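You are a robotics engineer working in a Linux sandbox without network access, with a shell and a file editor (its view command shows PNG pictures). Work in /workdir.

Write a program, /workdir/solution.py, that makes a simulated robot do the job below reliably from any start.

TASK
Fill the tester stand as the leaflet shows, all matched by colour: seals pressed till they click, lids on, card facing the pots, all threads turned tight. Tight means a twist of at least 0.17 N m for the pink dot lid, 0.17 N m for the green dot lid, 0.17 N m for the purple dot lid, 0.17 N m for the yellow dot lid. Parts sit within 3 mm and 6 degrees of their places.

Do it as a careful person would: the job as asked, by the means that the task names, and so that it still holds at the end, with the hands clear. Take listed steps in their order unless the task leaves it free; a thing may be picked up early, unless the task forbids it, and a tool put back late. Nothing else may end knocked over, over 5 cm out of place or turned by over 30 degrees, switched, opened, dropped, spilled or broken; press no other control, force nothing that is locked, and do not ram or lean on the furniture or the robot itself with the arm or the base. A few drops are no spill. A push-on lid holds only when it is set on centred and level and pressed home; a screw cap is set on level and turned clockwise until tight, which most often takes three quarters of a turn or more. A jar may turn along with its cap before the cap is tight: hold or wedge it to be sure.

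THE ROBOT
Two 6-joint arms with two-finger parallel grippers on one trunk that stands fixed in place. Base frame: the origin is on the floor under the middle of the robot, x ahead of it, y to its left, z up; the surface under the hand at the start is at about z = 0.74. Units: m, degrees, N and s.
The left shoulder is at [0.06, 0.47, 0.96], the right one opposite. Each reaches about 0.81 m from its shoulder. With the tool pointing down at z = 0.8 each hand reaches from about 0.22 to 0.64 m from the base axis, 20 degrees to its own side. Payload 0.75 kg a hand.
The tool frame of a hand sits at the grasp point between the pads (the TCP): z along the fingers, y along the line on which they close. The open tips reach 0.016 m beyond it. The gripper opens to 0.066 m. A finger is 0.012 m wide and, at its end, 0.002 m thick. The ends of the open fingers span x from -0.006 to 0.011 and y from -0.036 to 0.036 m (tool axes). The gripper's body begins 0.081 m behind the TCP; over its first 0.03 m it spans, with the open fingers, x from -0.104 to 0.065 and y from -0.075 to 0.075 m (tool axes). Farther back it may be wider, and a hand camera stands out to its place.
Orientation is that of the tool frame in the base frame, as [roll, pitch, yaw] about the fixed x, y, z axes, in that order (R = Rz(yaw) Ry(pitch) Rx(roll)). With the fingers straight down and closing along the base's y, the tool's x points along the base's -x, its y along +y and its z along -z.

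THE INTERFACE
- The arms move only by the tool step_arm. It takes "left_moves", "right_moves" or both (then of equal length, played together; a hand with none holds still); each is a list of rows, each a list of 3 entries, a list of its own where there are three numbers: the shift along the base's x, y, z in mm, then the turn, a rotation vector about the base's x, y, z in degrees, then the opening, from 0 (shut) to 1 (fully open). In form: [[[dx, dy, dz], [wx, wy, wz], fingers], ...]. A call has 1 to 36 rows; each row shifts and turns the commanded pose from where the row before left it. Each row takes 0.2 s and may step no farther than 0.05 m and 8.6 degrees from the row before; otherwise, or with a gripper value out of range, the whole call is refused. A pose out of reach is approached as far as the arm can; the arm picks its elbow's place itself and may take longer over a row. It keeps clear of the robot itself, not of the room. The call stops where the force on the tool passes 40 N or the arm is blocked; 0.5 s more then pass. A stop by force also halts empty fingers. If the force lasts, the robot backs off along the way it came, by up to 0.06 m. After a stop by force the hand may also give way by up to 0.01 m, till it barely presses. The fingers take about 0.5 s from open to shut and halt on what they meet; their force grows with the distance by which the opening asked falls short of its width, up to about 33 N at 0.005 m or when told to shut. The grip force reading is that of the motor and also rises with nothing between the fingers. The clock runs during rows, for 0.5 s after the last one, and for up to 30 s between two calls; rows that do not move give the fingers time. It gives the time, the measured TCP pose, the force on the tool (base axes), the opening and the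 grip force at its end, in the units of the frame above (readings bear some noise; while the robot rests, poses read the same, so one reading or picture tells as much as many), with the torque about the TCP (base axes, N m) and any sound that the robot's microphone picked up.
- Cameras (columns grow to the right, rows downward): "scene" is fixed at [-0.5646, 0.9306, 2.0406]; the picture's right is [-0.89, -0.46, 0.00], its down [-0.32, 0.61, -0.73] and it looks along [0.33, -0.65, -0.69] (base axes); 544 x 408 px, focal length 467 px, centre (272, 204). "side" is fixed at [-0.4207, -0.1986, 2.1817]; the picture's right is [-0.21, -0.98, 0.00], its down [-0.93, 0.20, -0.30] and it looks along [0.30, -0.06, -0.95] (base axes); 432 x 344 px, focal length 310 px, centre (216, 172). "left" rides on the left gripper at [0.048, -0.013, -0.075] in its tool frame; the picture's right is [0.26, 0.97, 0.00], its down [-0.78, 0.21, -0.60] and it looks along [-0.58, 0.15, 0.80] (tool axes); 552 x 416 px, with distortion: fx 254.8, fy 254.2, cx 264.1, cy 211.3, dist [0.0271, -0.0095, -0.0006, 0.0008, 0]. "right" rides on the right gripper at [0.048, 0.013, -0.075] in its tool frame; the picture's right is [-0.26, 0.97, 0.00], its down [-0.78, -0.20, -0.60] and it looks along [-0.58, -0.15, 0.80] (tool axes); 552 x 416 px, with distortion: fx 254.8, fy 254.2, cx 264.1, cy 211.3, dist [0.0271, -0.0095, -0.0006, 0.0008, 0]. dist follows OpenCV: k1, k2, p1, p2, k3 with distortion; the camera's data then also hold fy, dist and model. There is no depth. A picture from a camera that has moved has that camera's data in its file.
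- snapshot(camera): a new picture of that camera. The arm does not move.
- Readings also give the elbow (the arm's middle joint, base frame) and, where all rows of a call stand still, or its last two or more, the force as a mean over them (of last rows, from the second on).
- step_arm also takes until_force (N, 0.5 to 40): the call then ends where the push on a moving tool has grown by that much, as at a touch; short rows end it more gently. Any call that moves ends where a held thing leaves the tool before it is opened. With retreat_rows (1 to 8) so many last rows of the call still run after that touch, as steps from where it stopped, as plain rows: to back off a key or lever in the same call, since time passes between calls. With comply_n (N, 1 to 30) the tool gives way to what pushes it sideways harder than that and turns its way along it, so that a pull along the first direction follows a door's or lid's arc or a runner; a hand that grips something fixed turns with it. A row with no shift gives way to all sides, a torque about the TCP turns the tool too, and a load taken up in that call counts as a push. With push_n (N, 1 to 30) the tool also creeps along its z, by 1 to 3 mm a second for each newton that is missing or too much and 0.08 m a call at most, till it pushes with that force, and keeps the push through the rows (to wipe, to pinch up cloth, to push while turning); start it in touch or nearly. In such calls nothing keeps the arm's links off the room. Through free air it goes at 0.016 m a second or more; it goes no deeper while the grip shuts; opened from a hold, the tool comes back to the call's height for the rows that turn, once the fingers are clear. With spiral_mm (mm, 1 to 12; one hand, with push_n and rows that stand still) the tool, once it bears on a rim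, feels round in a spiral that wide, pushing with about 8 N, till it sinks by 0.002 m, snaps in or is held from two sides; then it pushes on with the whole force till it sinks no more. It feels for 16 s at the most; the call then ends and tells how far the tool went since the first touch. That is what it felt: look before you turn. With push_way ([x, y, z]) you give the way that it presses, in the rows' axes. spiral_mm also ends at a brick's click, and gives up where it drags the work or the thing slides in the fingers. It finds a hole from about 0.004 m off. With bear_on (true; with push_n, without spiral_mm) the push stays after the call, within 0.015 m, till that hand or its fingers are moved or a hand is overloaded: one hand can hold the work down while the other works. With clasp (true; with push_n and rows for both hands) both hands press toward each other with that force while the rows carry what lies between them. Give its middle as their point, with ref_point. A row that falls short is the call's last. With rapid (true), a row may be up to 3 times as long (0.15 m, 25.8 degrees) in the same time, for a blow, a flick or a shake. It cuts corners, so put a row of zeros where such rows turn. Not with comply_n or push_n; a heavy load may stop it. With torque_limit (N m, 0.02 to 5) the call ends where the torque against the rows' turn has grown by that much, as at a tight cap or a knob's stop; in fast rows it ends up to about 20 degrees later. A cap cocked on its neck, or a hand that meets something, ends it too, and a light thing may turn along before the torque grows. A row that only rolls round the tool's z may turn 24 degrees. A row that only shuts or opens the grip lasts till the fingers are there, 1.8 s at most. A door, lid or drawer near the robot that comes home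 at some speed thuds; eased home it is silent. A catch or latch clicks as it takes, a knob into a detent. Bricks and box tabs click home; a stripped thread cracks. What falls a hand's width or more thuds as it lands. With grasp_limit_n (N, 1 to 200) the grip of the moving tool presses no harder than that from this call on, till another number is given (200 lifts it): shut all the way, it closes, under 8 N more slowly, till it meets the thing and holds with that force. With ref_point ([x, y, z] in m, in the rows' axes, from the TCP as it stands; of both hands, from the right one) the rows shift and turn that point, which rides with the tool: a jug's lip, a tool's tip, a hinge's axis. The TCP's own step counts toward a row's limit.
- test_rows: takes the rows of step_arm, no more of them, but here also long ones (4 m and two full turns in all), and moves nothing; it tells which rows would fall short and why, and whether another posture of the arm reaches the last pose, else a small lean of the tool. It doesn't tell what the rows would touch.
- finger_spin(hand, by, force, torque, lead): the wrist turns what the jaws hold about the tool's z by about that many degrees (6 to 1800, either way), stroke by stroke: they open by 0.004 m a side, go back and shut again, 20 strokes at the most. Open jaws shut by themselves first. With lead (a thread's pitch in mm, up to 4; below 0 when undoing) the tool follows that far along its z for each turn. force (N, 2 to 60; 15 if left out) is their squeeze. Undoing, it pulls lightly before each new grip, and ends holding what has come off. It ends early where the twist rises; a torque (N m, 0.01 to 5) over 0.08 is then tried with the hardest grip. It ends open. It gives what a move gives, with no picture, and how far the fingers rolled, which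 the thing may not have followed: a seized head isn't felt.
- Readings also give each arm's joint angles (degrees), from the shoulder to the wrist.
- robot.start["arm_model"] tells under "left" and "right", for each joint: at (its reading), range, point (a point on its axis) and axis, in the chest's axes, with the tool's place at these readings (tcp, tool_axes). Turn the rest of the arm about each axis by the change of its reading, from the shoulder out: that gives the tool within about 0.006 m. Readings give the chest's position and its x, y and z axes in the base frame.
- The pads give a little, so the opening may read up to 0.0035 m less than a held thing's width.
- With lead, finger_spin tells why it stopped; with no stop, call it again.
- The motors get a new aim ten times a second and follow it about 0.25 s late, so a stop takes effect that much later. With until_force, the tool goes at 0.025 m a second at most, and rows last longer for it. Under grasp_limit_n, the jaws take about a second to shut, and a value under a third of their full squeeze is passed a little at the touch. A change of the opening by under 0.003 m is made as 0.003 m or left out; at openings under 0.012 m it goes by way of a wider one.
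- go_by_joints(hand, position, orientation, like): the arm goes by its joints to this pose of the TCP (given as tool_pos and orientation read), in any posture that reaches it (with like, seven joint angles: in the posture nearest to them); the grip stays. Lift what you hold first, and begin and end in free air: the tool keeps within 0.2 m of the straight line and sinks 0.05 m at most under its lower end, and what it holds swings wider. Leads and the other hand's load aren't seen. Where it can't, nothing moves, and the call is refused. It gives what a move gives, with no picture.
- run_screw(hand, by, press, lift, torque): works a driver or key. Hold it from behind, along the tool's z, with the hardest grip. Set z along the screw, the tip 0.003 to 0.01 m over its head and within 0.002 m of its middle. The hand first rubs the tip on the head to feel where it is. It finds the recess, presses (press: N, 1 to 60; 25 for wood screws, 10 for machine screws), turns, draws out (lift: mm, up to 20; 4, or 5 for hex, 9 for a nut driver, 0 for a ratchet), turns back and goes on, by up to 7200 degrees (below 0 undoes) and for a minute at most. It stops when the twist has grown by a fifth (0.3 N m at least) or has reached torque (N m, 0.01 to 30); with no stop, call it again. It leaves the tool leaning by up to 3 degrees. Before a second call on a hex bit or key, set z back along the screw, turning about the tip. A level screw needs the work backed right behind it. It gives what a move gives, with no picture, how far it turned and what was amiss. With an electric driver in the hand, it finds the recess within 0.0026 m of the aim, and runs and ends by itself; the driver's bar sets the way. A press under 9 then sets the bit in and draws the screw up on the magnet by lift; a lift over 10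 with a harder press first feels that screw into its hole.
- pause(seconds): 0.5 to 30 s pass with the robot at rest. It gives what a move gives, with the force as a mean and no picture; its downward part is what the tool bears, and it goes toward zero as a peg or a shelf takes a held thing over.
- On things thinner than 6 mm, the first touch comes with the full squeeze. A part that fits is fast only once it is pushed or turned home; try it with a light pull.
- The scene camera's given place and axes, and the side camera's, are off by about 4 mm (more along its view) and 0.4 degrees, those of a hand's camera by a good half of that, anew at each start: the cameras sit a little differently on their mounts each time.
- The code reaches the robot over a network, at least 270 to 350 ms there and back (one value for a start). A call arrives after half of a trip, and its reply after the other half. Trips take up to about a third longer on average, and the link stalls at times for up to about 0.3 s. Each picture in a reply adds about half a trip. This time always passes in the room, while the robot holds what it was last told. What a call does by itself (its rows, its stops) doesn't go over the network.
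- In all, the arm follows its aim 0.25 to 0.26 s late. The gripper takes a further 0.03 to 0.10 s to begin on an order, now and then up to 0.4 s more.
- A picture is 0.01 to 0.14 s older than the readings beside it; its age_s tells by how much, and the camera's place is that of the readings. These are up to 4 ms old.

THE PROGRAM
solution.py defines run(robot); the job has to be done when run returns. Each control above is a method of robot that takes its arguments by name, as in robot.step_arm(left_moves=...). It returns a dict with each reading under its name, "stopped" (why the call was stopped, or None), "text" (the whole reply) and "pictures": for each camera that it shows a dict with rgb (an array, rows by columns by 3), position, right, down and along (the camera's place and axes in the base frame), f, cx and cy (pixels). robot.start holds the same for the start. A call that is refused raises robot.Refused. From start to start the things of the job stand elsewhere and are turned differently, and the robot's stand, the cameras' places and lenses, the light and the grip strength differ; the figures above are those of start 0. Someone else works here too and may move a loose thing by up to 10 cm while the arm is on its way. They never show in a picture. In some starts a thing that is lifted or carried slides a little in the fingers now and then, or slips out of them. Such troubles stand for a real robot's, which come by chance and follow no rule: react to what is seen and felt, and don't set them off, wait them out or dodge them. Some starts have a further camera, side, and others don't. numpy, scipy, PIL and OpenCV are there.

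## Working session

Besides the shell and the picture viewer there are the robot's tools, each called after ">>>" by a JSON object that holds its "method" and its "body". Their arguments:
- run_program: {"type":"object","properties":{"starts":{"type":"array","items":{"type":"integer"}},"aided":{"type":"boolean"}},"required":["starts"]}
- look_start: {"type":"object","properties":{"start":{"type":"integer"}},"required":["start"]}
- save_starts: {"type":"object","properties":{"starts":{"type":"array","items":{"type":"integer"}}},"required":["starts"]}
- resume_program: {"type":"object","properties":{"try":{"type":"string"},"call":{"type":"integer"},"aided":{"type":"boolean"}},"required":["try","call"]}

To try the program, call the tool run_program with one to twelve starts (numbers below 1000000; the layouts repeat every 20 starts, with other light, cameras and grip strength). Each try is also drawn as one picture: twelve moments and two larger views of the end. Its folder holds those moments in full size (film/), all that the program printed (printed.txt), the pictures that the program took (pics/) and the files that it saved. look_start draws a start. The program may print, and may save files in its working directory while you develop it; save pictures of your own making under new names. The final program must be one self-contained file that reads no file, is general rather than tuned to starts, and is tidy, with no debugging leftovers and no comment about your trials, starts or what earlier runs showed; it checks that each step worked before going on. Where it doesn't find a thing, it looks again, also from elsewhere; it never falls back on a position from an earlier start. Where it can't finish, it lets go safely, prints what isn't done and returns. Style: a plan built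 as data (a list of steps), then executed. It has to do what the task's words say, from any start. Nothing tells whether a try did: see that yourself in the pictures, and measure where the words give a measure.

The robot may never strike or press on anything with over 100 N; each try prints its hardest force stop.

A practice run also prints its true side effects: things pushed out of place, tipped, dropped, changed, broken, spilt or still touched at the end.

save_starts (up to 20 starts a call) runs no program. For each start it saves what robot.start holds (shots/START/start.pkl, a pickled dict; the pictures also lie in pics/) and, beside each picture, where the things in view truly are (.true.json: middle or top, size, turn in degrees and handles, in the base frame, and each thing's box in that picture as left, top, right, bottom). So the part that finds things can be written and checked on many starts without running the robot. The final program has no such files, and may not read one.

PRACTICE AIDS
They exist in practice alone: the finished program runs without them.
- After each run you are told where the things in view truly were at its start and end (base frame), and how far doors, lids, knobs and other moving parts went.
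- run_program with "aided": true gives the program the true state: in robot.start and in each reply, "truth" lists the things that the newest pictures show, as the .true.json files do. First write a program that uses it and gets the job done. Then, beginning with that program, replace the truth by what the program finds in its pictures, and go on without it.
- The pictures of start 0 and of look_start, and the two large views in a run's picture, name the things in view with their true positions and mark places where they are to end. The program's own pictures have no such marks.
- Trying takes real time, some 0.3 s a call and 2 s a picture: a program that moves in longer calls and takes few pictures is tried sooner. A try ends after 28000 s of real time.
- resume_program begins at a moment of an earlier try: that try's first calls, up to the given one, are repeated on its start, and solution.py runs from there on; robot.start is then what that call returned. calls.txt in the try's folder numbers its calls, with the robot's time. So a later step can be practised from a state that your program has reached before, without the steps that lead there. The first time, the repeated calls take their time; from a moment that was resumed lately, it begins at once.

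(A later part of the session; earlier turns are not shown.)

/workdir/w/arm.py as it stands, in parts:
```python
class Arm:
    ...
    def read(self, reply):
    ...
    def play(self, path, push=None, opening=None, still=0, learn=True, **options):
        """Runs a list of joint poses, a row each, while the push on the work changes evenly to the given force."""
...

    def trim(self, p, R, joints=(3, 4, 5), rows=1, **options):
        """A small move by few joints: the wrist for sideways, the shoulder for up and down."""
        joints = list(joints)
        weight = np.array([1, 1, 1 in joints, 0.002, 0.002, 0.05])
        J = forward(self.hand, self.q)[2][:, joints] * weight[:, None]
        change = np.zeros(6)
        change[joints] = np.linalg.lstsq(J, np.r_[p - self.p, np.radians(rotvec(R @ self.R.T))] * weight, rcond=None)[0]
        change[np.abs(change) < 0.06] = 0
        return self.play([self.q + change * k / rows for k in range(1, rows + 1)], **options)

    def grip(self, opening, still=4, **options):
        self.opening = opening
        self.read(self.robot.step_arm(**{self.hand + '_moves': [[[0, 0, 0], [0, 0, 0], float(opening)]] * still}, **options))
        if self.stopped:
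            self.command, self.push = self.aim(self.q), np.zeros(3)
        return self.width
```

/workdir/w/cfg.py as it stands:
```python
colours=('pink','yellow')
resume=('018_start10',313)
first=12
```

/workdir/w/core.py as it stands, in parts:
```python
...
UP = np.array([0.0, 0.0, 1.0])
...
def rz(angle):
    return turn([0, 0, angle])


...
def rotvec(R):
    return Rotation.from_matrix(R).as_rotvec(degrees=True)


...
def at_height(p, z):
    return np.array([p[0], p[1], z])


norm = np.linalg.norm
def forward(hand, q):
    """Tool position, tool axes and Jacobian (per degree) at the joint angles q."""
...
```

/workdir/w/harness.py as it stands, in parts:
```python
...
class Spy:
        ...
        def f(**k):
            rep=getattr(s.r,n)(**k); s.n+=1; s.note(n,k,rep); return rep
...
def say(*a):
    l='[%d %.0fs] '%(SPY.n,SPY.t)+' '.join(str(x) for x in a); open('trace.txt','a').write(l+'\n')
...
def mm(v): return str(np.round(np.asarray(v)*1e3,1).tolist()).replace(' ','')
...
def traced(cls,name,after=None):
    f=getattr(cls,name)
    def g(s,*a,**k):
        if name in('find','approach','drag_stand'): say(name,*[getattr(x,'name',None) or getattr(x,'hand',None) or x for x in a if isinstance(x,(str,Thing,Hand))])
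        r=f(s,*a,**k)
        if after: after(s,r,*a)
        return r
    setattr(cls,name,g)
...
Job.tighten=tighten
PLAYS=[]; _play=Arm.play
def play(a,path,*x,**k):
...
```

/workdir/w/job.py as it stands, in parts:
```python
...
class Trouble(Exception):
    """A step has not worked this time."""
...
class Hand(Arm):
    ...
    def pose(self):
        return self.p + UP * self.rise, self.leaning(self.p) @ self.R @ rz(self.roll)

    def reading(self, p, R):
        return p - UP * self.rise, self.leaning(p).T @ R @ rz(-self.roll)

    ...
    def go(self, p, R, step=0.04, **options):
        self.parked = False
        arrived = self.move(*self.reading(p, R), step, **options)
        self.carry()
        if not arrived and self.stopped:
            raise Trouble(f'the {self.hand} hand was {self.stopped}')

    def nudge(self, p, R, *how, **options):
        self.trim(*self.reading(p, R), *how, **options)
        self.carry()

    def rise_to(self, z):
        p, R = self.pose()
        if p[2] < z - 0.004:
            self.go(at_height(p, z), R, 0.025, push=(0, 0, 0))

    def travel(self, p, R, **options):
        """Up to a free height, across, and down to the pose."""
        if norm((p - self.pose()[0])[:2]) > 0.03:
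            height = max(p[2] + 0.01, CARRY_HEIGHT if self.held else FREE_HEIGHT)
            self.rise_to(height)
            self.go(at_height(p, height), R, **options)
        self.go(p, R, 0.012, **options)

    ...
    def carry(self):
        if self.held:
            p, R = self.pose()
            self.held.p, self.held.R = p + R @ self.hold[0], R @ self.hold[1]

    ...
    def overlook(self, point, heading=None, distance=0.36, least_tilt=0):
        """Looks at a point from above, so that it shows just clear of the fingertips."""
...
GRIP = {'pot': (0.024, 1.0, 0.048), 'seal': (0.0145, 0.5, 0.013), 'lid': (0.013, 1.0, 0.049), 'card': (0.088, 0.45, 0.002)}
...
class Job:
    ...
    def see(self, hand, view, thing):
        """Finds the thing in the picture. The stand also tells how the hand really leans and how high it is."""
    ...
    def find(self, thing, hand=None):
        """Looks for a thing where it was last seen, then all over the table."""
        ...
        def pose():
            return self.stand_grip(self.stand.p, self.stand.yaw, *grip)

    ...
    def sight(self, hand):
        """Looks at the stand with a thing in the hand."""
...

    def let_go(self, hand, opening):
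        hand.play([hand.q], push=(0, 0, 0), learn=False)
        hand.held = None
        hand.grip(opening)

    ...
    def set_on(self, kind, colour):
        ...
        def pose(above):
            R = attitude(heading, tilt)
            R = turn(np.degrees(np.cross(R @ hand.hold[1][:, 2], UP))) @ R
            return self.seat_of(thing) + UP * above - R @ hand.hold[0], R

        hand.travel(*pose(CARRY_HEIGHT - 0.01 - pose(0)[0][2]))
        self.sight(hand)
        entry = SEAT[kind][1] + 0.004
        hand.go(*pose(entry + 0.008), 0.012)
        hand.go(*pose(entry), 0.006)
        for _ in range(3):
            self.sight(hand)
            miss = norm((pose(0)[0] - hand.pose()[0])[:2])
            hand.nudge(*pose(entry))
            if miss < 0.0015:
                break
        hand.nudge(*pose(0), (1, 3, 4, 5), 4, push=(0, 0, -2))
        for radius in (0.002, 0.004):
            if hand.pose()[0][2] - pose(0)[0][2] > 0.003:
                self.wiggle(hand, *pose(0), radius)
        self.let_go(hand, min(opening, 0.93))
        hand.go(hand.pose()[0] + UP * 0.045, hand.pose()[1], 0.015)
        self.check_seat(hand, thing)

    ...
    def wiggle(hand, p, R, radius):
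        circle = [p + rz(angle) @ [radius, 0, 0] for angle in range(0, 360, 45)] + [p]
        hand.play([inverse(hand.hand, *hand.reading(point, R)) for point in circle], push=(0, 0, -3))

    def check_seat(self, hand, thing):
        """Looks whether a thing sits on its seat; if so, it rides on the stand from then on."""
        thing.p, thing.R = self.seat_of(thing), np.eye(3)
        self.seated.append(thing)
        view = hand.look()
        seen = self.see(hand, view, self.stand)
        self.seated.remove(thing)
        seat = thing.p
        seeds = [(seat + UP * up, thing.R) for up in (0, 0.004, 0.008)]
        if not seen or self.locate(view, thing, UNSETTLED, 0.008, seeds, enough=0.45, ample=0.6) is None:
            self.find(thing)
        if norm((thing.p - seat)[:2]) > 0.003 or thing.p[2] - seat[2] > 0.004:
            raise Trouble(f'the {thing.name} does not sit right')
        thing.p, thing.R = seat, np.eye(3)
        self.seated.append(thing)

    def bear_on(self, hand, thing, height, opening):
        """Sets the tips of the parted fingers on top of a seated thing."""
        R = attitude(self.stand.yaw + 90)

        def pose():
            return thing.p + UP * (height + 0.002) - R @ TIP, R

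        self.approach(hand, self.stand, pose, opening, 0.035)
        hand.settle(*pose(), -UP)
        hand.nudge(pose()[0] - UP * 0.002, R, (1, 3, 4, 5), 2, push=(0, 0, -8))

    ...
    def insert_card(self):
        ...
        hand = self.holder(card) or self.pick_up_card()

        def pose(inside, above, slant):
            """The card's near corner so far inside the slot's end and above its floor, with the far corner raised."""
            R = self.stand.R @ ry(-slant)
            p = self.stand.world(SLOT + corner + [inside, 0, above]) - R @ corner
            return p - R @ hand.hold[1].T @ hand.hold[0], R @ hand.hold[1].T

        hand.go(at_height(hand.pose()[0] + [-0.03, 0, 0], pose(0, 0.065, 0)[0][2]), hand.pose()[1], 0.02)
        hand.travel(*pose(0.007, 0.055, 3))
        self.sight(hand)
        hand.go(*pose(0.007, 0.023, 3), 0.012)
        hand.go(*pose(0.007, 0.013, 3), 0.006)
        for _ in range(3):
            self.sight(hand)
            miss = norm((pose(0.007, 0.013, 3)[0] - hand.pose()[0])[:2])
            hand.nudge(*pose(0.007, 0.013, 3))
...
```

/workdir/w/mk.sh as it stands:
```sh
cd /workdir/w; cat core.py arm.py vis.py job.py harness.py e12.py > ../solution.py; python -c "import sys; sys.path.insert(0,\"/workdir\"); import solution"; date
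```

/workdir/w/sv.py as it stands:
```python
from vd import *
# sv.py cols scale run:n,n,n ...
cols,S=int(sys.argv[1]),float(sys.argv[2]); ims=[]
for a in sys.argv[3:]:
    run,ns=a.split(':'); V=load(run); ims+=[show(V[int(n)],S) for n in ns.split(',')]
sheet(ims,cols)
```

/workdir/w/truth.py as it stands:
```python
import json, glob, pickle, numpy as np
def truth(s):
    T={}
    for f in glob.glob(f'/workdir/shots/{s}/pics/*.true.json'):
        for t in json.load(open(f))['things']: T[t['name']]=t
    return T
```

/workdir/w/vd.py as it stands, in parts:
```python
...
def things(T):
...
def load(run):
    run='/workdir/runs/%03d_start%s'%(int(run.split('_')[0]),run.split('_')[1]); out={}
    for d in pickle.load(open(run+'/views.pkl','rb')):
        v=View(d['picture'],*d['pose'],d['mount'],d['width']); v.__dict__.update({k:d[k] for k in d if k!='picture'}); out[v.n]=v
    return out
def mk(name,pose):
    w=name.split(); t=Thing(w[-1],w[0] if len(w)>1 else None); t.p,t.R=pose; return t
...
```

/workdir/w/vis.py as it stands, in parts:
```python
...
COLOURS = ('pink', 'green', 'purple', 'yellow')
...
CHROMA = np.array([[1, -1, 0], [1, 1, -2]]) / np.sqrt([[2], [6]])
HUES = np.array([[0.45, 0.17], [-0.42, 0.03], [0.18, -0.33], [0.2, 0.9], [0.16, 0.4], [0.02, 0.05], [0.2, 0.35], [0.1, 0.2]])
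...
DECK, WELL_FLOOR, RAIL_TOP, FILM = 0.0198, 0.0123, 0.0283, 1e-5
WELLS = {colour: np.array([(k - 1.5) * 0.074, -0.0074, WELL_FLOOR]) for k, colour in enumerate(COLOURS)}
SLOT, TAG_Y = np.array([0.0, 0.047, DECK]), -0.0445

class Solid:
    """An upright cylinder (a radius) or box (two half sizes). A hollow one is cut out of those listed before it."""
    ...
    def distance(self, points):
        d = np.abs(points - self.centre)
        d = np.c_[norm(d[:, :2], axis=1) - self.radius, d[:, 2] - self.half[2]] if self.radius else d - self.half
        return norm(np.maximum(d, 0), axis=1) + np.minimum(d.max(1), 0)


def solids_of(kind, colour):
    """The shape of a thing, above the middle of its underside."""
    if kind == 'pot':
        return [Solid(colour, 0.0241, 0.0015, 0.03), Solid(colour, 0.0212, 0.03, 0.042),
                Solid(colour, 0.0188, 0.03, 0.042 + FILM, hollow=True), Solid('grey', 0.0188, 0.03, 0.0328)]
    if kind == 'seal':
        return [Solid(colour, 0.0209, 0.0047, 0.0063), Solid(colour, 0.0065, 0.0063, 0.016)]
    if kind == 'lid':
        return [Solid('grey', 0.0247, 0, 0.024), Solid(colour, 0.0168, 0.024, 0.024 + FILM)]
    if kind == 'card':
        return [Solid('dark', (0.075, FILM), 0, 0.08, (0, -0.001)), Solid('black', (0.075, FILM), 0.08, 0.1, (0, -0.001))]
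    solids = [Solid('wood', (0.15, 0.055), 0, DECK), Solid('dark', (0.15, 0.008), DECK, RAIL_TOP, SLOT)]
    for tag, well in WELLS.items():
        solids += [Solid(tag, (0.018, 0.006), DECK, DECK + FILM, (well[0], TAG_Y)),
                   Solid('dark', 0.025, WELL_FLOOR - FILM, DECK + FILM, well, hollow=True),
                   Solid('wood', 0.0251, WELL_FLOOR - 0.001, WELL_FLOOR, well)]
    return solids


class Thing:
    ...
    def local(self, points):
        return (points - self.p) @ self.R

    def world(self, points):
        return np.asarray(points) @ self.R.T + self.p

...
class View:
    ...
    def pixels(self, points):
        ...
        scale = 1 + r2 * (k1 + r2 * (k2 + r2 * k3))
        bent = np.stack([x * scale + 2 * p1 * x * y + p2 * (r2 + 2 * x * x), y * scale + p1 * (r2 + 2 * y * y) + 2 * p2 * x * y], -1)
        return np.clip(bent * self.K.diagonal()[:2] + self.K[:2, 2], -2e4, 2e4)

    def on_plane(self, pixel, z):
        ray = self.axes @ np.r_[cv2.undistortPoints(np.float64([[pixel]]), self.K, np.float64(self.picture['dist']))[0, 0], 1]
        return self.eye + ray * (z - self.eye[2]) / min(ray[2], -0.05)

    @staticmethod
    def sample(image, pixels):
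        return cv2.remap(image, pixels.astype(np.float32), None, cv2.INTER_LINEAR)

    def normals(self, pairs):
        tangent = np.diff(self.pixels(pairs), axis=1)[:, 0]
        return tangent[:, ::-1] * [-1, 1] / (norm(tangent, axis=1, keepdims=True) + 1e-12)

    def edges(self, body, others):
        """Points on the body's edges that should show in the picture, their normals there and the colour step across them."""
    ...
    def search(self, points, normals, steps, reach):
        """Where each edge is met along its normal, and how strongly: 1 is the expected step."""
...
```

View /workdir/w/a.png

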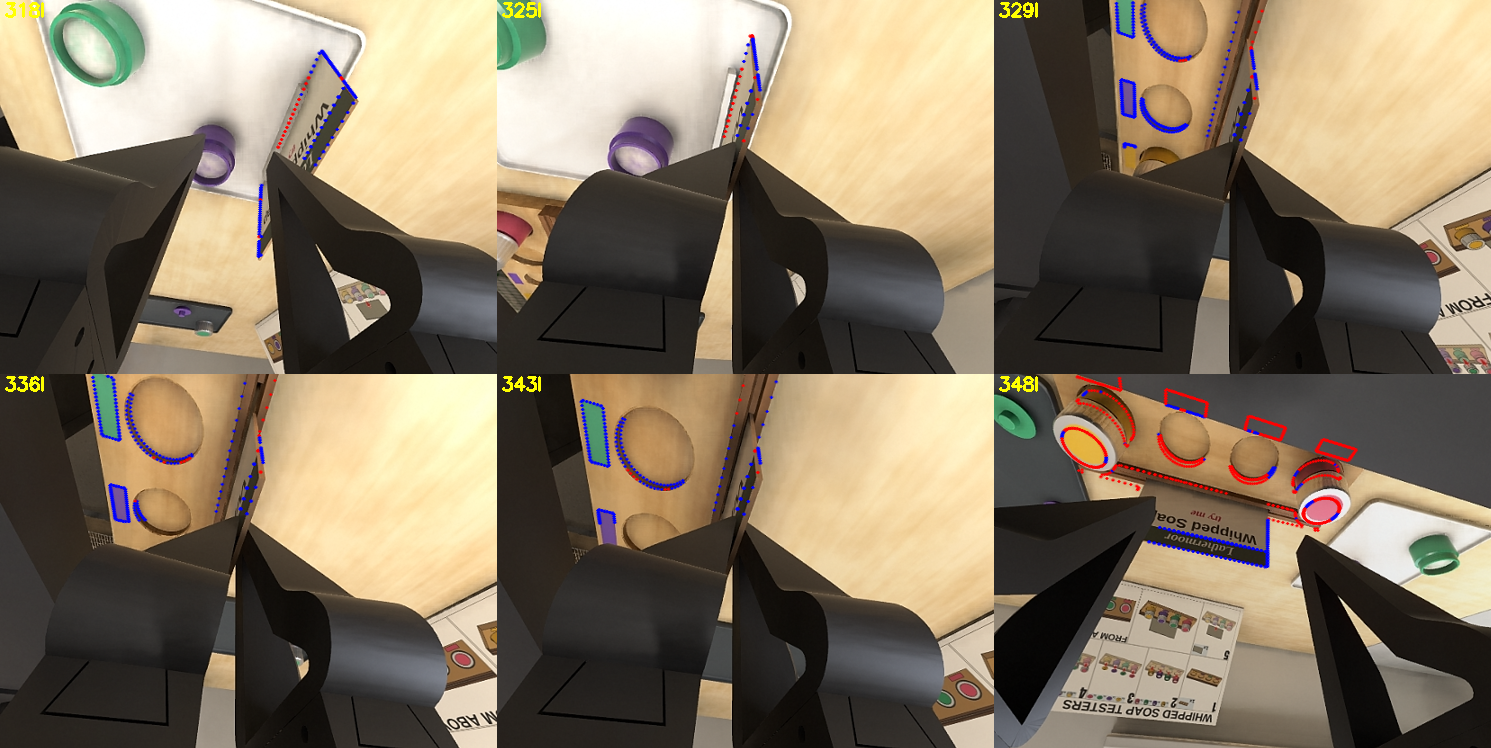

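```bash
cd /workdir/w; cat > ed.py <<'E'
def sub(s,a,b):
    assert s.count(a)==1,(s.count(a),a); return s.replace(a,b)
def between(s,a,b,new):
    assert s.count(a)==1,(s.count(a),a); i=s.index(a); j=s.index(b,i) if b else len(s); return s[:i]+new+s[j:]
class F:
    def __init__(s,n): s.n=n; s.t=open(n).read()
    def __enter__(s): return s
    def __exit__(s,e,*a):
        if e is None: open(s.n,'w').write(s.t)
    def sub(s,a,b): s.t=sub(s.t,a,b)
    def between(s,a,b,new): s.t=between(s.t,a,b,new)
E
python - <<'E'
from ed import *
with F('vis.py') as f:
    f.between("        return [Solid('dark', (0.075, FILM), 0, 0.08","    solids = [Solid('wood', (0.15","""        return [Solid('dark', (0.075, 0.001), 0, 0.1), Solid('black', (0.075, FILM), 0.08, 0.1, (0, -0.001)),
                Solid('wood', (0.075, 0.001), 0.1, 0.1 + FILM)]
""")
    f.sub("np.array([0.0, 0.047, DECK])","np.array([0.0, 0.047, WELL_FLOOR])")
with F('arm.py') as f:
    f.between("    def trim(","    def grip(","""    def trim(self, poses, joints, **options):
        \"\"\"Small moves by few joints, which the friction upsets least.\"\"\"
        weight = np.array([1, 1, 1 in joints, 0.002, 0.002, 0.05])
        J = forward(self.hand, self.q)[2] * weight[:, None] * np.isin(range(6), joints)
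        changes = [np.linalg.pinv(J) @ (np.r_[p - self.p, np.radians(rotvec(R @ self.R.T))] * weight) for p, R in poses]
        return self.play([self.q + change * (np.abs(change) > 0.06) for change in changes], **options)

""")
with F('job.py') as f:
    f.between("    def nudge(","    def rise_to","""    def nudge(self, p, R):
        \"\"\"Corrects the place sideways, by the wrist alone.\"\"\"
        self.trim([self.reading(p, R)], (3, 4, 5))
        self.carry()

    def feel(self, points, R, push=0.0):
        \"\"\"Goes through points close by, by the wrist and the shoulder's lift, and ends with a push downward.\"\"\"
        self.trim([self.reading(p, R) for p in points], (1, 3, 4, 5), push=(0, 0, -push), learn=False)
        self.carry()

    def lower(self, p, R, rows, push):
        self.feel(np.linspace(self.pose()[0], p, rows + 1)[1:], R, push)

""")
    f.sub("""        hand.nudge(*pose(0), (1, 3, 4, 5), 4, push=(0, 0, -2))
        for radius in (0.002, 0.004):
            if hand.pose()[0][2] - pose(0)[0][2] > 0.003:
                self.wiggle(hand, *pose(0), radius)
""","""        p, R = pose(0)
        hand.lower(p, R, 4, 2)
        for radius in (0.002, 0.004):
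            if hand.pose()[0][2] - p[2] > 0.003:
                hand.feel([p + rz(angle) @ [radius, 0, 0] for angle in range(0, 360, 45)] + [p], R, 3)
""")
    f.between("    @staticmethod\n    def wiggle","    def check_seat","")
    f.sub("hand.nudge(pose()[0] - UP * 0.002, R, (1, 3, 4, 5), 2, push=(0, 0, -8))","hand.lower(pose()[0] - UP * 0.002, R, 2, 8)")
    f.sub("""        hand.go(*pose(entry + 0.008), 0.012)
        hand.go(*pose(entry), 0.006)
        for _ in range(3):
            self.sight(hand)
            miss = norm((pose(0)[0] - hand.pose()[0])[:2])
            hand.nudge(*pose(entry))
            if miss < 0.0015:
                break
""","""        self.line_up(hand, lambda: pose(entry), 0.0015)
""")
    f.sub("""    def let_go(self""","""    def line_up(self, hand, pose, tolerance):
        \"\"\"Comes down to a pose just above the stand, and corrects it by pictures.\"\"\"
        p, R = pose()
        hand.go(p + UP * 0.008, R, 0.012)
        hand.go(p, R, 0.006)
        for _ in range(4):
            self.sight(hand)
            miss = norm((pose()[0] - hand.pose()[0])[:2])
            hand.nudge(*pose())
            if miss < tolerance:
                break

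    def let_go(self""")
    f.between("        hand.go(at_height(hand.pose()[0] + [-0.03",None,"""        def height(point):
            return self.stand.local(card.world(point))[2] - SLOT[2]

        rim = RAIL_TOP - SLOT[2]
        hand.rise_to(pose(0, 0.072, 0)[0][2])
        hand.travel(*pose(0.007, 0.06, 5))
        self.sight(hand)
        self.line_up(hand, lambda: pose(0.007, rim + 0.004, 5), 0.001)
        p, R = pose(0.007, rim, 5)
        sways = [0, 0, 1.5, -1.5, 2, -2, 1, 0, 0, 0]
        hand.feel([p + (R[:, 1] * sway - UP * down) / 1000 for down, sway in enumerate(sways, -2)], R)
        self.sight(hand)
        if height(corner) > rim - 0.004:
            raise Trouble('the card misses the slot')
        hand.go(*pose(-0.002, rim - 0.008, 5), 0.003, learn=False)
        hand.go(*pose(-0.002, 0, 0), 0.002, push=(0, 0, -2))
        self.sight(hand)
        if max(height(corner), height(-corner)) > rim - 0.006:
            raise Trouble('the card sticks in the slot')
        self.let_go(hand, GRIP['card'][1])
        hand.go(hand.pose()[0] + UP * 0.04, hand.pose()[1], 0.01)
        self.check_card(hand)

    def check_card(self, hand):
        card, slot = self.card, self.stand.world(SLOT)
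        for heading in (self.stand.yaw + 90, self.stand.yaw + 70, None):
            view = hand.overlook(slot, heading, 0.3)
            if view and self.see(hand, view, self.stand):
                card.p, card.R = self.stand.world(SLOT), self.stand.R
                if self.see(hand, view, card):
                    off, askew = self.stand.local(card.p) - SLOT, rotvec(self.stand.R.T @ card.R)
                    self.twists = off, askew
                    if (np.abs(off) < [0.004, 0.006, 0.007]).all() and (np.abs(askew) < [7, 3, 3]).all():
                        return
        self.find(card)
        raise Trouble('the card does not sit right')
""")
with F('harness.py') as f:
    f.sub("PLAYS=[];","traced(Job,'check_card',lambda s,r,h:say('  card',mm(s.twists[0]),s.twists[1].round(1)))\nPLAYS=[];")
E
echo "" > cfg.py; sh mk.sh
```

```text
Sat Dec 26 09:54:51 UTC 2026
```

>>> {"method": "run_program", "body": {"starts": [10,17,1,7], "aided": true}}

```text
start 10: the program ran to its end; ended at 428 s after 288 calls; force stops 0; side effects: none; picture: runs/020_start10/film.png
truly, at the start (base frame, m): tester stand middle [0.427, 0.032, 0.754], turned -169.0 degrees; pink pot middle [0.384, 0.362, 0.765], turned -88.0 degrees; green pot middle [0.3, 0.359, 0.765], turned -88.0 degrees; purple pot middle [0.394, 0.289, 0.765], turned 165.0 degrees; yellow pot middle [0.303, 0.275, 0.765], turned -88.0 degrees; header card middle [0.459, 0.322, 0.794], turned -88.0 degrees; pink seal middle [0.485, -0.188, 0.752], turned 90.0 degrees; pink dot lid middle [0.347, -0.272, 0.756], turned 90.0 degrees; green seal middle [0.278, -0.188, 0.752], turned 90.0 degrees; green dot lid middle [0.485, -0.272, 0.756], turned 90.0 degrees; purple seal middle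 [0.416, -0.188, 0.752], turned 90.0 degrees; purple dot lid middle [0.278, -0.272, 0.756], turned 90.0 degrees; yellow seal middle [0.347, -0.188, 0.752], turned 90.0 degrees; yellow dot lid middle [0.416, -0.272, 0.756], turned 90.0 degrees; lid tray middle [0.382, -0.23, 0.745], turned -90.0 degrees; pot tray middle [0.369, 0.319, 0.75], turned -88.0 degrees
truly, at the end (base frame, m): tester stand middle [0.234, 0.023, 0.754], turned -89.0 degrees; pink pot middle [0.224, 0.133, 0.773], turned -62.0 degrees; green pot middle [0.226, 0.06, 0.773], turned -66.0 degrees; purple pot middle [0.228, -0.015, 0.773], turned -167.0 degrees; yellow pot middle [0.229, -0.088, 0.773], turned -52.0 degrees; header card middle [0.459, 0.322, 0.794], turned -88.0 degrees; pink seal middle [0.224, 0.133, 0.798], turned 113.0 degrees; pink dot lid middle [0.348, -0.272, 0.756], turned 90.0 degrees; green seal middle [0.278, -0.188, 0.752], turned 90.0 degrees; green dot lid middle [0.486, -0.272, 0.756], turned 90.0 degrees; purple seal middle [0.416, -0.188, 0.752], turned 90.0 degrees; purple dot lid middle [0.279, -0.272, 0.756], turned 90.0 degrees; yellow seal middle [0.347, -0.188, 0.752], turned 90.0 degrees; yellow dot lid middle [0.417, -0.272, 0.756], turned 90.0 degrees; pot tray middle [0.369, 0.319, 0.75], turned -88.0 degrees; lid tray middle [0.382, -0.23, 0.745], turned -90.0 degrees
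truly, parts that move: microwave door turns from 0 (shut) to 100 (open) degrees: 0 at the start, 0 to 0 on the way, 0 at the end
('set_on', 'pot', 'green') the green pot is not where it was
('set_on', 'seal', 'pink') the pink seal does not sit right
('set_on', 'seal', 'pink') the pink seal is nowhere to be seen
('set_on', 'seal', 'pink') the pink seal is nowhere to be seen
('set_on', 'seal', 'pink') the pink seal is nowhere to be seen
288 pip[1,-1,0] t0 grp[0,0,0] t0 pup[1,1,0] t0 yep[0,0,0] t0 cac[-295,183,-8] t3

start 17: the program ran to its end; ended at 396 s after 276 calls; force stops 0; side effects: none; picture: runs/020_start17/film.png
truly, at the start (base frame, m): tester stand middle [0.602, 0.046, 0.754], turned -89.0 degrees; pink pot middle [0.537, 0.352, 0.765], turned -91.0 degrees; green pot middle [0.453, 0.354, 0.765], turned -91.0 degrees; purple pot middle [0.557, 0.264, 0.765], turned -136.0 degrees; yellow pot middle [0.452, 0.27, 0.765], turned -91.0 degrees; header card middle [0.61, 0.309, 0.794], turned -91.0 degrees; pink seal middle [0.637, -0.182, 0.752], turned 87.0 degrees; pink dot lid middle [0.495, -0.26, 0.756], turned 87.0 degrees; green seal middle [0.43, -0.173, 0.752], turned 87.0 degrees; green dot lid middle [0.633, -0.266, 0.756], turned 87.0 degrees; purple seal middle [0.568, -0.179, 0.752], turned 87.0 degrees; purple dot lid middle [0.426, -0.257, 0.756], turned 87.0 degrees; yellow seal middle [0.499, -0.176, 0.752], turned 87.0 degrees; yellow dot lid middle [0.564, -0.263, 0.756], turned 87.0 degrees; lid tray middle [0.531, -0.22, 0.745], turned -93.0 degrees
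truly, at the end (base frame, m): tester stand middle [0.386, 0.053, 0.754], turned -91.0 degrees; pink pot middle [0.381, 0.164, 0.773], turned -84.0 degrees; green pot middle [0.379, 0.091, 0.773], turned -75.0 degrees; purple pot middle [0.378, 0.017, 0.773], turned -115.0 degrees; yellow pot middle [0.376, -0.056, 0.773], turned -82.0 degrees; header card middle [0.61, 0.309, 0.794], turned -91.0 degrees; pink seal middle [0.381, 0.164, 0.796], turned 115.0 degrees; pink dot lid middle [0.495, -0.26, 0.756], turned 87.0 degrees; green seal middle [0.379, 0.091, 0.798], turned -169.0 degrees; green dot lid middle [0.633, -0.266, 0.756], turned 87.0 degrees; purple seal middle [0.568, -0.179, 0.752], turned 87.0 degrees; purple dot lid middle [0.426, -0.257, 0.756], turned 87.0 degrees; yellow seal middle [0.499, -0.176, 0.752], turned 87.0 degrees; yellow dot lid middle [0.564, -0.263, 0.756], turned 87.0 degrees; microwave door middle [0.106, -0.686, 1.04], turned to 0.0 degrees (shut 0.0, open 100.0); pot tray middle [0.521, 0.31, 0.75], turned -91.0 degrees
truly, parts that move: microwave door turns from 0 (shut) to 100 (open) degrees: 0 at the start, 0 to 0 on the way, 0 at the end
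('set_on', 'seal', 'green') the green seal does not sit right
('set_on', 'seal', 'green') the green seal does not sit right
('set_on', 'seal', 'green') the green seal does not sit right
('set_on', 'seal', 'green') the green seal is not where it was
276 pip[0,0,0] t0 grp[-1,0,0] t0 pup[-1,0,0] t0 yep[-2,-1,0] t0 pis[0,0,36] t0 cac[-260,172,-8] t3

start 1: the program ran to its end; ended at 345 s after 217 calls; force stops 0; side effects: none; picture: runs/020_start1/film.png
truly, at the start (base frame, m): tester stand middle [0.526, 0.051, 0.754], turned 74.0 degrees; pink pot middle [0.438, 0.367, 0.765], turned -90.0 degrees; green pot middle [0.354, 0.367, 0.765], turned -90.0 degrees; purple pot middle [0.438, 0.283, 0.765], turned -90.0 degrees; yellow pot middle [0.354, 0.283, 0.765], turned -90.0 degrees; header card middle [0.511, 0.325, 0.794], turned -90.0 degrees; pink seal middle [0.538, -0.196, 0.752], turned 95.0 degrees; pink dot lid middle [0.407, -0.29, 0.756], turned 95.0 degrees; green seal middle [0.332, -0.212, 0.752], turned 95.0 degrees; green dot lid middle [0.545, -0.28, 0.756], turned 95.0 degrees; purple seal middle [0.469, -0.201, 0.752], turned 95.0 degrees; purple dot lid middle [0.338, -0.296, 0.756], turned 95.0 degrees; yellow seal middle [0.401, -0.207, 0.752], turned 95.0 degrees; yellow dot lid middle [0.476, -0.285, 0.756], turned 95.0 degrees; lid tray middle [0.438, -0.246, 0.745], turned -85.0 degrees; pot tray middle [0.422, 0.325, 0.75], turned -90.0 degrees
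truly, at the end (base frame, m): tester stand middle [0.286, 0.003, 0.754], turned -87.0 degrees; pink pot middle [0.272, 0.114, 0.773], turned -71.0 degrees; green pot middle [0.276, 0.04, 0.773], turned -76.0 degrees; purple pot middle [0.28, -0.035, 0.773], turned -60.0 degrees; yellow pot middle [0.284, -0.108, 0.773], turned -108.0 degrees; header card middle [0.511, 0.325, 0.794], turned -90.0 degrees; pink seal middle [0.272, 0.114, 0.796], turned 129.0 degrees; pink dot lid middle [0.407, -0.29, 0.756], turned 95.0 degrees; green seal middle [0.332, -0.212, 0.752], turned 95.0 degrees; green dot lid middle [0.545, -0.28, 0.756], turned 95.0 degrees; purple seal middle [0.469, -0.201, 0.752], turned 95.0 degrees; purple dot lid middle [0.338, -0.296, 0.756], turned 95.0 degrees; yellow seal middle [0.401, -0.207, 0.752], turned 95.0 degrees; yellow dot lid middle [0.476, -0.285, 0.756], turned 95.0 degrees; pot tray middle [0.422, 0.325, 0.75], turned -90.0 degrees; lid tray middle [0.438, -0.246, 0.745], turned -85.0 degrees
truly, parts that move: microwave door turns from 0 (shut) to 100 (open) degrees: 0 at the start, 0 to 0 on the way, 0 at the end
('set_on', 'seal', 'green') the green seal is not where it was
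('set_on', 'seal', 'green') the green seal is not where it was
('set_on', 'seal', 'green') the green seal is not where it was
('set_on', 'seal', 'green') the green seal is not where it was
217 pip[-1,-1,0] t0 grp[0,-1,0] t0 pup[1,-1,0] t0 yep[0,0,0] t0 pis[-1,-1,36] t0 cac[-310,195,-8] t3

start 7: the program ran to its end; ended at 574 s after 382 calls; force stops 0; side effects: none; picture: runs/020_start7/film.png
truly, at the start (base frame, m): tester stand middle [0.515, -0.027, 0.754], turned 180.0 degrees; pink pot middle [0.487, 0.262, 0.765], turned -90.0 degrees; green pot middle [0.403, 0.261, 0.765], turned -90.0 degrees; purple pot middle [0.487, 0.178, 0.765], turned -90.0 degrees; yellow pot middle [0.403, 0.177, 0.765], turned -90.0 degrees; header card middle [0.561, 0.22, 0.794], turned -90.0 degrees; pink seal middle [0.586, -0.265, 0.752], turned 91.0 degrees; pink dot lid middle [0.451, -0.352, 0.756], turned 91.0 degrees; green seal middle [0.38, -0.27, 0.752], turned 91.0 degrees; green dot lid middle [0.588, -0.349, 0.756], turned 91.0 degrees; purple seal middle [0.518, -0.267, 0.752], turned 91.0 degrees; purple dot lid middle [0.382, -0.354, 0.756], turned 91.0 degrees; yellow seal middle [0.449, -0.268, 0.752], turned 91.0 degrees; yellow dot lid middle [0.522, -0.333, 0.756], turned -96.0 degrees; lid tray middle [0.484, -0.309, 0.745], turned -89.0 degrees; pot tray middle [0.471, 0.22, 0.75], turned -90.0 degrees
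truly, at the end (base frame, m): tester stand middle [0.341, -0.039, 0.754], turned -93.0 degrees; pink pot middle [0.338, 0.071, 0.773], turned -70.0 degrees; green pot middle [0.334, -0.001, 0.773], turned -55.0 degrees; purple pot middle [0.331, -0.076, 0.773], turned -89.0 degrees; yellow pot middle [0.327, -0.15, 0.773], turned -75.0 degrees; header card middle [0.561, 0.22, 0.794], turned -90.0 degrees; pink seal middle [0.338, 0.071, 0.796], turned 107.0 degrees; pink dot lid middle [0.451, -0.352, 0.756], turned 91.0 degrees; green seal middle [0.333, -0.001, 0.798], turned 10.0 degrees; green dot lid middle [0.588, -0.349, 0.756], turned 91.0 degrees; purple seal middle [0.518, -0.267, 0.752], turned 91.0 degrees; purple dot lid middle [0.382, -0.354, 0.756], turned 91.0 degrees; yellow seal middle [0.449, -0.268, 0.752], turned 91.0 degrees; yellow dot lid middle [0.522, -0.333, 0.756], turned -96.0 degrees; lid tray middle [0.484, -0.309, 0.745], turned -89.0 degrees; pot tray middle [0.471, 0.22, 0.75], turned -90.0 degrees
truly, parts that move: microwave door turns from 0 (shut) to 100 (open) degrees: 0 at the start, 0 to 0 on the way, 0 at the end
('bring_stand',) the stand is not where it was
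('set_on', 'seal', 'green') the green seal is nowhere to be seen
('set_on', 'seal', 'green') the green seal does not sit right
('set_on', 'seal', 'green') the green seal is nowhere to be seen
('set_on', 'seal', 'green') the green seal is nowhere to be seen
382 pip[1,-1,0] t0 grp[-1,-2,0] t0 pup[0,-1,0] t0 yep[1,-1,0] t0 pis[1,-1,36] t0 cac[-270,159,-8] t3
```

```bash
cd /workdir/runs; t(){ awk -v a="===== $2 " '$0~a{p=1} p' $1/trace.txt | grep -v "held\|settled" | cut -c1-120 | head -$3; echo; }; t 020_start10 6 16; t 020_start17 8 18; t 020_start1 8 9; t 020_start7 8 28 | grep -v "\[\] NO"
```

```text
[143 217s] ===== 6 set_on seal pink
[145 223s] approach right pink seal
[148 228s]   r see pink seal [0.9] d[-0.8,1.3,1.9] tilt0.0 err[-1.2,-1.5,2.3]
[148 228s]   q [34. 32. 95. -2. 40. -2.] right lean[ 1.5 -1.4  0. ] roll4.3 rise2.1
[154 236s]   r see pink seal [0.67] d[0.4,0.3,0.2] tilt0.1 err[-0.8,-1.0,2.1]
[158 242s]   r see stand [0.71] d[4.8,-2.2,2.5] tilt0.9 err[2.9,-3.3,2.5] yaw1.0
[158 242s]   r see pink seal [0.62] d[0.2,0.2,-0.5] tilt0.9 err[3.6,-3.8,-0.0]
[161 246s]   r see stand [0.66, 0.03] d[0.0,0.1,-0.5] tilt0.4 err[4.3,-3.6,-0.5] yaw0.9
[161 246s]   r see pink seal [0.38, 0.2, 0.2, 0.18, 0.18, 0.0, 0.0, 0.11] NO
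[163 249s]   r see stand [0.65, 0.08] d[0.4,0.0,-0.4] tilt0.2 err[4.6,-3.0,-0.4] yaw1.1
[163 249s]   r see pink seal [0.58, 0.0, 0.56, 0.51, 0.27, 0.09, 0.02, 0.22] d[-0.1,-0.1,-0.3] tilt0.4 err[3.3,-4.0,0.2]
[167 256s]   z 0.8151
[169 257s]   r see stand [0.57] d[-0.7,-0.5,0.5] tilt0.4 err[3.8,-3.7,0.5] yaw0.6
[169 257s]   r see pink seal [0.51, 0.64] d[-1.7,-3.5,3.5] tilt0.4 err[2.2,-6.0,3.8]
[169 257s] TROUBLE the pink seal does not sit right
[171 262s]   z 0.8601

[186 270s] ===== 8 set_on seal green
[188 275s] approach right green seal
[191 279s]   r see green seal [0.9] d[2.8,-2.6,0.9] tilt0.0 err[1.1,0.0,1.0]
[191 279s]   q [ 38.  24. 110.   3.  27.  -1.] right lean[-1.4  1.2 -0. ] roll-1.5 rise-0.2
[197 287s]   r see green seal [0.82] d[0.0,-0.1,0.6] tilt0.4 err[1.0,0.2,1.1]
[201 292s]   r see stand [0.8] d[-4.9,5.5,0.2] tilt0.7 err[-2.9,2.6,0.2] yaw-0.1
[201 292s]   r see green seal [0.71] d[-0.1,-0.1,0.2] tilt1.0 err[-3.9,2.5,0.7]
[204 295s]   r see stand [0.81] d[0.9,0.6,-0.1] tilt0.2 err[-3.2,2.9,-0.1] yaw-0.1
[204 295s]   r see green seal [0.58, 0.49, 0.4, 0.42, 0.38, 0.02, 0.07, 0.31] d[-0.0,-0.1,0.5] tilt0.8 err[-3.0,2.9,1.1]
[206 298s]   r see stand [0.82] d[0.1,0.0,-0.1] tilt0.1 err[-3.1,2.7,-0.1] yaw-0.1
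[206 298s]   r see green seal [0.64] d[-0.0,-0.0,0.1] tilt1.0 err[-3.0,2.6,1.2]
[210 304s]   z 0.8172
[212 306s]   r see stand [0.77] d[-0.5,-0.4,-0.4] tilt0.2 err[-3.6,2.2,-0.4] yaw-0.0
[212 306s]   r see green seal [0.0, 0.38, 0.53] d[-5.8,-3.6,6.9] tilt0.2 err[-7.9,-0.8,7.2]
[212 306s] TROUBLE the green seal does not sit right
[214 309s]   z 0.8626
[216 314s] approach left green seal
[219 318s]   l see green seal [0.56, 0.17, 0.14, 0.13, 0.07, 0.32, 1.0] d[2.2,-0.8,0.3] tilt0.2 err[-5.7,-1.6,7.5]

[183 292s] ===== 8 set_on seal green
[185 296s] approach right green seal
[188 301s]   r see green seal [0.39, 0.12, 0.41, 0.3, 0.41] NO
[188 301s] find green seal
[191 305s]   r see green seal [0.91] d[2.7,-0.8,-0.1] tilt0.0 err[4.0,-1.2,0.1]
[191 305s] TROUBLE the green seal is not where it was
[193 308s]   z 1.0094
[193 308s] approach right green seal
[196 313s]   r see green seal [0.28, 0.17, 0.31, 0.3, 0.31] NO

[211 318s] ===== 8 set_on seal green
[213 323s] approach right green seal
[216 327s]   r see green seal [0.97] d[-2.3,4.3,1.1] tilt0.0 err[-0.1,0.3,1.4]
[216 327s]   q [ 32.  21. 112.  -3.  48.   7.] right lean[ 2.6 -1.1  0. ] roll-3.2 rise0.2
[222 334s]   r see green seal [0.69] d[0.7,0.4,-0.5] tilt0.7 err[1.1,0.8,0.5]
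[226 340s]   r see stand [0.87] d[-1.0,-2.1,1.3] tilt1.0 err[-0.3,-0.6,1.3] yaw1.4
[226 340s]   r see green seal [0.6, 0.6, 0.6, 0.47, 0.33, 0.11, 0.27, 0.31] d[0.3,-0.0,-0.8] tilt0.1 err[2.0,-0.0,0.7]
[229 343s]   r see stand [0.83] d[-0.1,0.7,0.4] tilt0.4 err[1.3,0.5,0.4] yaw1.5
[229 343s]   r see green seal [0.27, 0.24, 0.16, 0.0, 0.13, 0.0, 0.0, 0.11] NO
[233 350s]   z 0.8140
[235 352s]   r see stand [0.89] d[0.5,-1.0,-1.0] tilt0.2 err[2.3,-0.8,-1.0] yaw1.2
[235 352s]   r see green seal [0.0, 0.0, 0.33] NO
[235 352s] find green seal
[238 356s]   r see green seal [0.47, 0.53, 0.36, 0.33] NO
[241 362s]   l see green seal [0.0, 0.17, 0.75, 1.0] NO
[244 368s]   r see green seal [0.0] NO
[247 373s]   l see green seal [0.0] NO
[250 378s]   r see green seal [0.0, 0.13, 0.38, 1.0] NO
[253 383s]   l see green seal [0.0] NO
[255 385s]   l see green seal [0.0] NO
[258 390s]   r see green seal [0.0, 0.42, 0.18, 0.52, 0.14, 0.5, 1.0] NO
[261 394s]   l see green seal [0.0] NO
[264 398s]   r see green seal [0.0, 0.12, 0.37, 1.0] NO
[267 402s]   l see green seal [0.0] NO
[270 406s]   r see green seal [0.0, 0.07, 0.56, 1.0] NO
[273 409s]   l see green seal [0.0] NO
[273 409s] TROUBLE the green seal is nowhere to be seen
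[275 412s]   z 1.0029
```

```bash
cd /workdir/w; python sv.py 3 0.9 20_10:169,161 20_17:212 20_1:188 20_7:235,238 && echo ok
```

```text
ok
```

View /workdir/w/a.png

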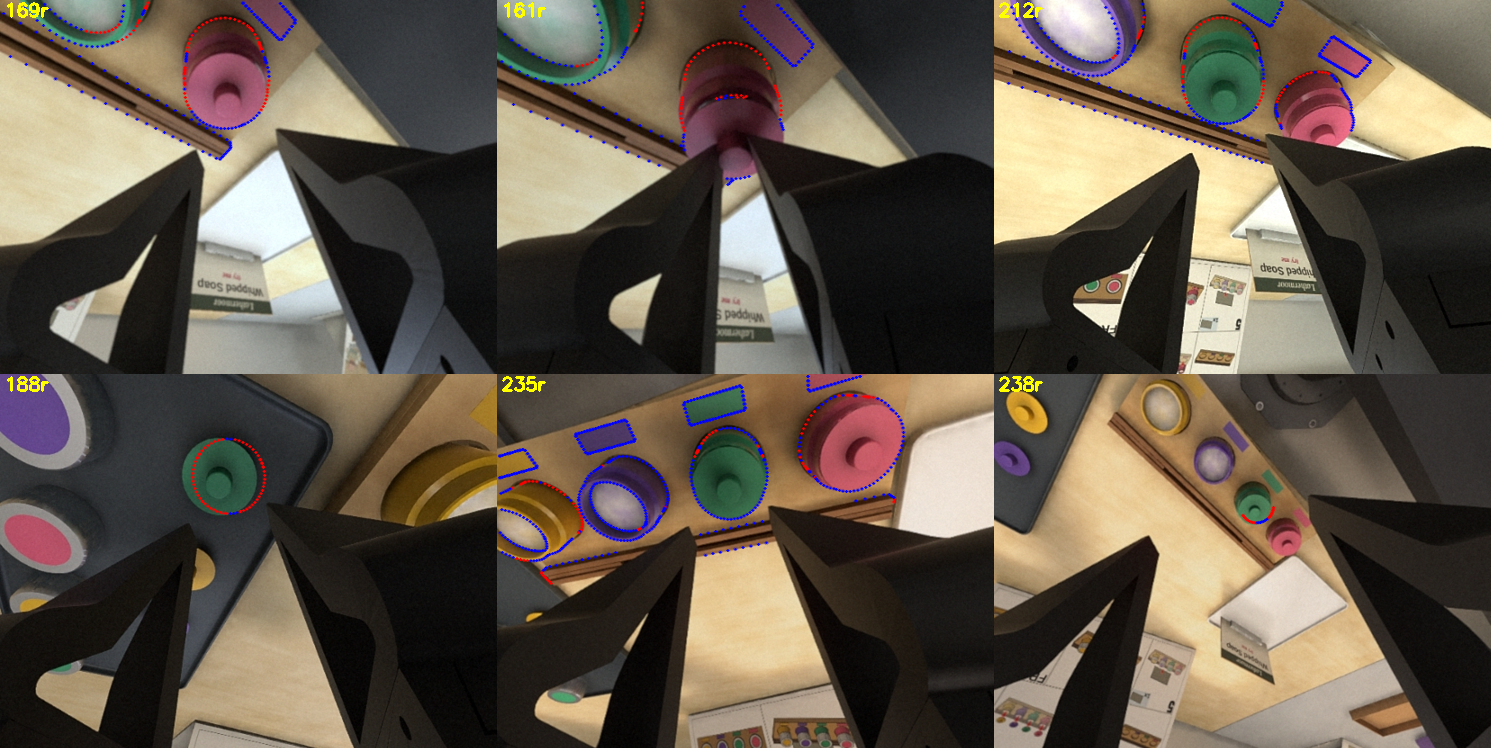

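```bash
cd /workdir/w; cat > t3.py <<'E'
from vd import *
import collections
S=collections.defaultdict(list)
for run in sys.argv[1:]:
    for n,v in load(run).items():
        fs=[f for f in v.fits if f[0]=='stand']
        if not fs or len(fs[0][3])<2: continue
        name,st,en,body,eye=fs[0]; v.eye,v.axes=eye; T={k:mk(k,p) for k,p in en.items()}
        B=[T[k] for k in body]; P,N,St=v.edges(B,[t for k,t in T.items() if k not in body])
        if len(P)<50: continue
        f,s=v.search(P,N,St,3); px=v.pixels(P); r=((f-px)*N).sum(1); met=(s>.2)&(abs(r)<1.3)
        if met.mean()<.5: continue
        for t in B:
            L=t.local(P)
            for k,so in enumerate(t.solids):
                on=abs(so.distance(L))<2e-5
                out=np.sign((((v.pixels(P+1e-4*(P-t.world(so.centre))*[1,1,0]/.02))-px)*N).sum(1)); scale=norm(P-v.eye,axis=1)/.255
                z=L[:,2]-so.centre[2]; part=np.where(abs(z+so.half[2])<2e-5,'lo',np.where(abs(z-so.half[2])<2e-5,'hi','side'))
                for i in np.nonzero(on)[0]: S[t.kind,k if t.kind!='stand' or k<2 else 2+(k-2)%3,str(part[i]),(t.colour or (COLOURS[(k-2)//3] if k>1 and (k-2)%3==0 else ''))[:2]].append((met[i],s[i],r[i]*out[i]*scale[i]))
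last=None
for k in sorted(S):
    a=np.array(S[k]); ok=a[:,1]>.2
    if len(a)>150: print(('\n%s'%(k[:3],) if k[:3]!=last else ''),'%s n%d met%.2f s%.2f out%.1f;'%(k[3],len(a),a[:,0].mean(),np.median(a[:,1]),np.median(a[ok,2])),end=''); last=k[:3]
E
python t3.py 20_10 20_17 20_1 20_7 18_1 18_10
```

```text
('lid', 0, 'hi') pi n932 met0.91 s0.86 out0.0; ye n931 met0.92 s0.64 out0.0;
('lid', 1, 'lo') pi n840 met1.00 s0.84 out0.0; ye n840 met1.00 s0.63 out0.0;
('pot', 0, 'hi') gr n590 met0.75 s0.66 out0.3; pi n798 met0.78 s0.78 out0.1; pu n366 met0.86 s0.66 out0.2; ye n282 met0.60 s0.77 out0.1;
('pot', 0, 'lo') gr n497 met0.30 s0.21 out0.2; pi n746 met0.37 s0.24 out0.5; pu n230 met0.32 s0.19 out0.3; ye n496 met0.19 s0.42 out0.8;
('pot', 0, 'side') gr n844 met0.46 s0.61 out0.2; pi n1304 met0.50 s0.65 out0.0; pu n586 met0.53 s0.53 out0.1; ye n440 met0.51 s0.72 out-0.2;
('pot', 1, 'hi') gr n1485 met0.86 s0.75 out0.1; pi n1658 met0.93 s0.77 out-0.0; pu n1422 met0.92 s0.75 out0.1; ye n471 met0.78 s0.68 out0.0;
('pot', 2, 'hi') gr n751 met0.83 s0.69 out0.1; pi n756 met0.89 s0.72 out0.0; pu n637 met0.91 s0.70 out0.0; ye n219 met0.89 s0.67 out0.0;
('pot', 2, 'side') gr n809 met0.78 s0.36 out-0.0; pi n641 met0.79 s0.55 out-0.1; pu n926 met0.81 s0.41 out-0.1; ye n257 met0.68 s0.41 out-0.1;
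('pot', 3, 'hi') gr n809 met0.78 s0.36 out-0.0; pi n641 met0.79 s0.55 out-0.1; pu n926 met0.81 s0.41 out-0.1; ye n257 met0.68 s0.41 out-0.1;
('seal', 0, 'hi') pi n457 met0.93 s0.73 out-0.0;
('stand', 0, 'hi')  n28601 met0.93 s0.70 out-0.0;
('stand', 1, 'hi')  n1873 met0.91 s1.31 out0.1;
('stand', 1, 'lo')  n1425 met0.98 s2.25 out0.1;
('stand', 1, 'side')  n182 met0.92 s2.03 out0.1;
('stand', 2, 'lo') gr n5204 met1.00 s0.69 out0.0; pi n6520 met0.98 s0.79 out0.0; pu n5158 met0.98 s0.65 out0.0; ye n4972 met0.99 s0.55 out0.0;
('stand', 3, 'hi')  n5320 met0.69 s0.85 out0.1;
('stand', 3, 'lo')  n2490 met0.94 s1.28 out0.1;
('stand', 4, 'hi')  n2745 met0.94 s1.31 out0.1;
```

```bash
cd /workdir/w; cat > t4.py <<'E'
from vd import *
import collections
S=collections.defaultdict(list)
circle=np.array([rz(a)[0] for a in range(0,360,15)]); disc=np.array([r*circle for r in(.008,.012,.016)])
for run in sys.argv[1:]:
    for n,v in load(run).items():
        fs=[f for f in v.fits if f[0]=='stand']
        if not fs or len(fs[0][3])<2 or v.width<.02 or .045<v.width<.052: continue
        name,st,en,body,eye=fs[0]; v.eye,v.axes=eye; T=things(v.truth)
        for c in COLOURS:
            if c+' pot' not in body or c+' lid' in body: continue
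            p=en[c+' pot'][0]
            if norm(p-v.eye)>.2: continue
            px=v.pixels(p+disc+UP*.043); ok=v.sample(v.clear,px)>.99
            if ok.mean()<.9: continue
            h=v.sample(v.log,px)@CHROMA.T; d=HUES[COLOURS.index(c)]-HUES[5]
            has=norm((T[c+' seal'].p-T[c+' pot'].p)[:2])<.01
            a=((h-HUES[5])@d/(d@d))[ok]; S[c,bool(has)].append(np.percentile(a,15))
for k in sorted(S): print(k,len(S[k]),np.percentile(S[k],[0,10,50,90,100]).round(2))
E
python t4.py 20_10 20_17 20_1 20_7 18_1 18_10 18_17
```

```text
('green', False) 9 [0.02 0.05 0.1  0.17 0.21]
('green', True) 5 [0.91 0.92 0.99 1.04 1.04]
('pink', False) 7 [0.   0.01 0.17 0.2  0.2 ]
('pink', True) 15 [0.71 0.75 1.   1.11 1.11]
('purple', False) 6 [0.03 0.04 0.11 0.15 0.18]
('yellow', False) 7 [0.04 0.05 0.09 0.11 0.12]
('yellow', True) 4 [0.75 0.75 0.77 0.8  0.81]
```

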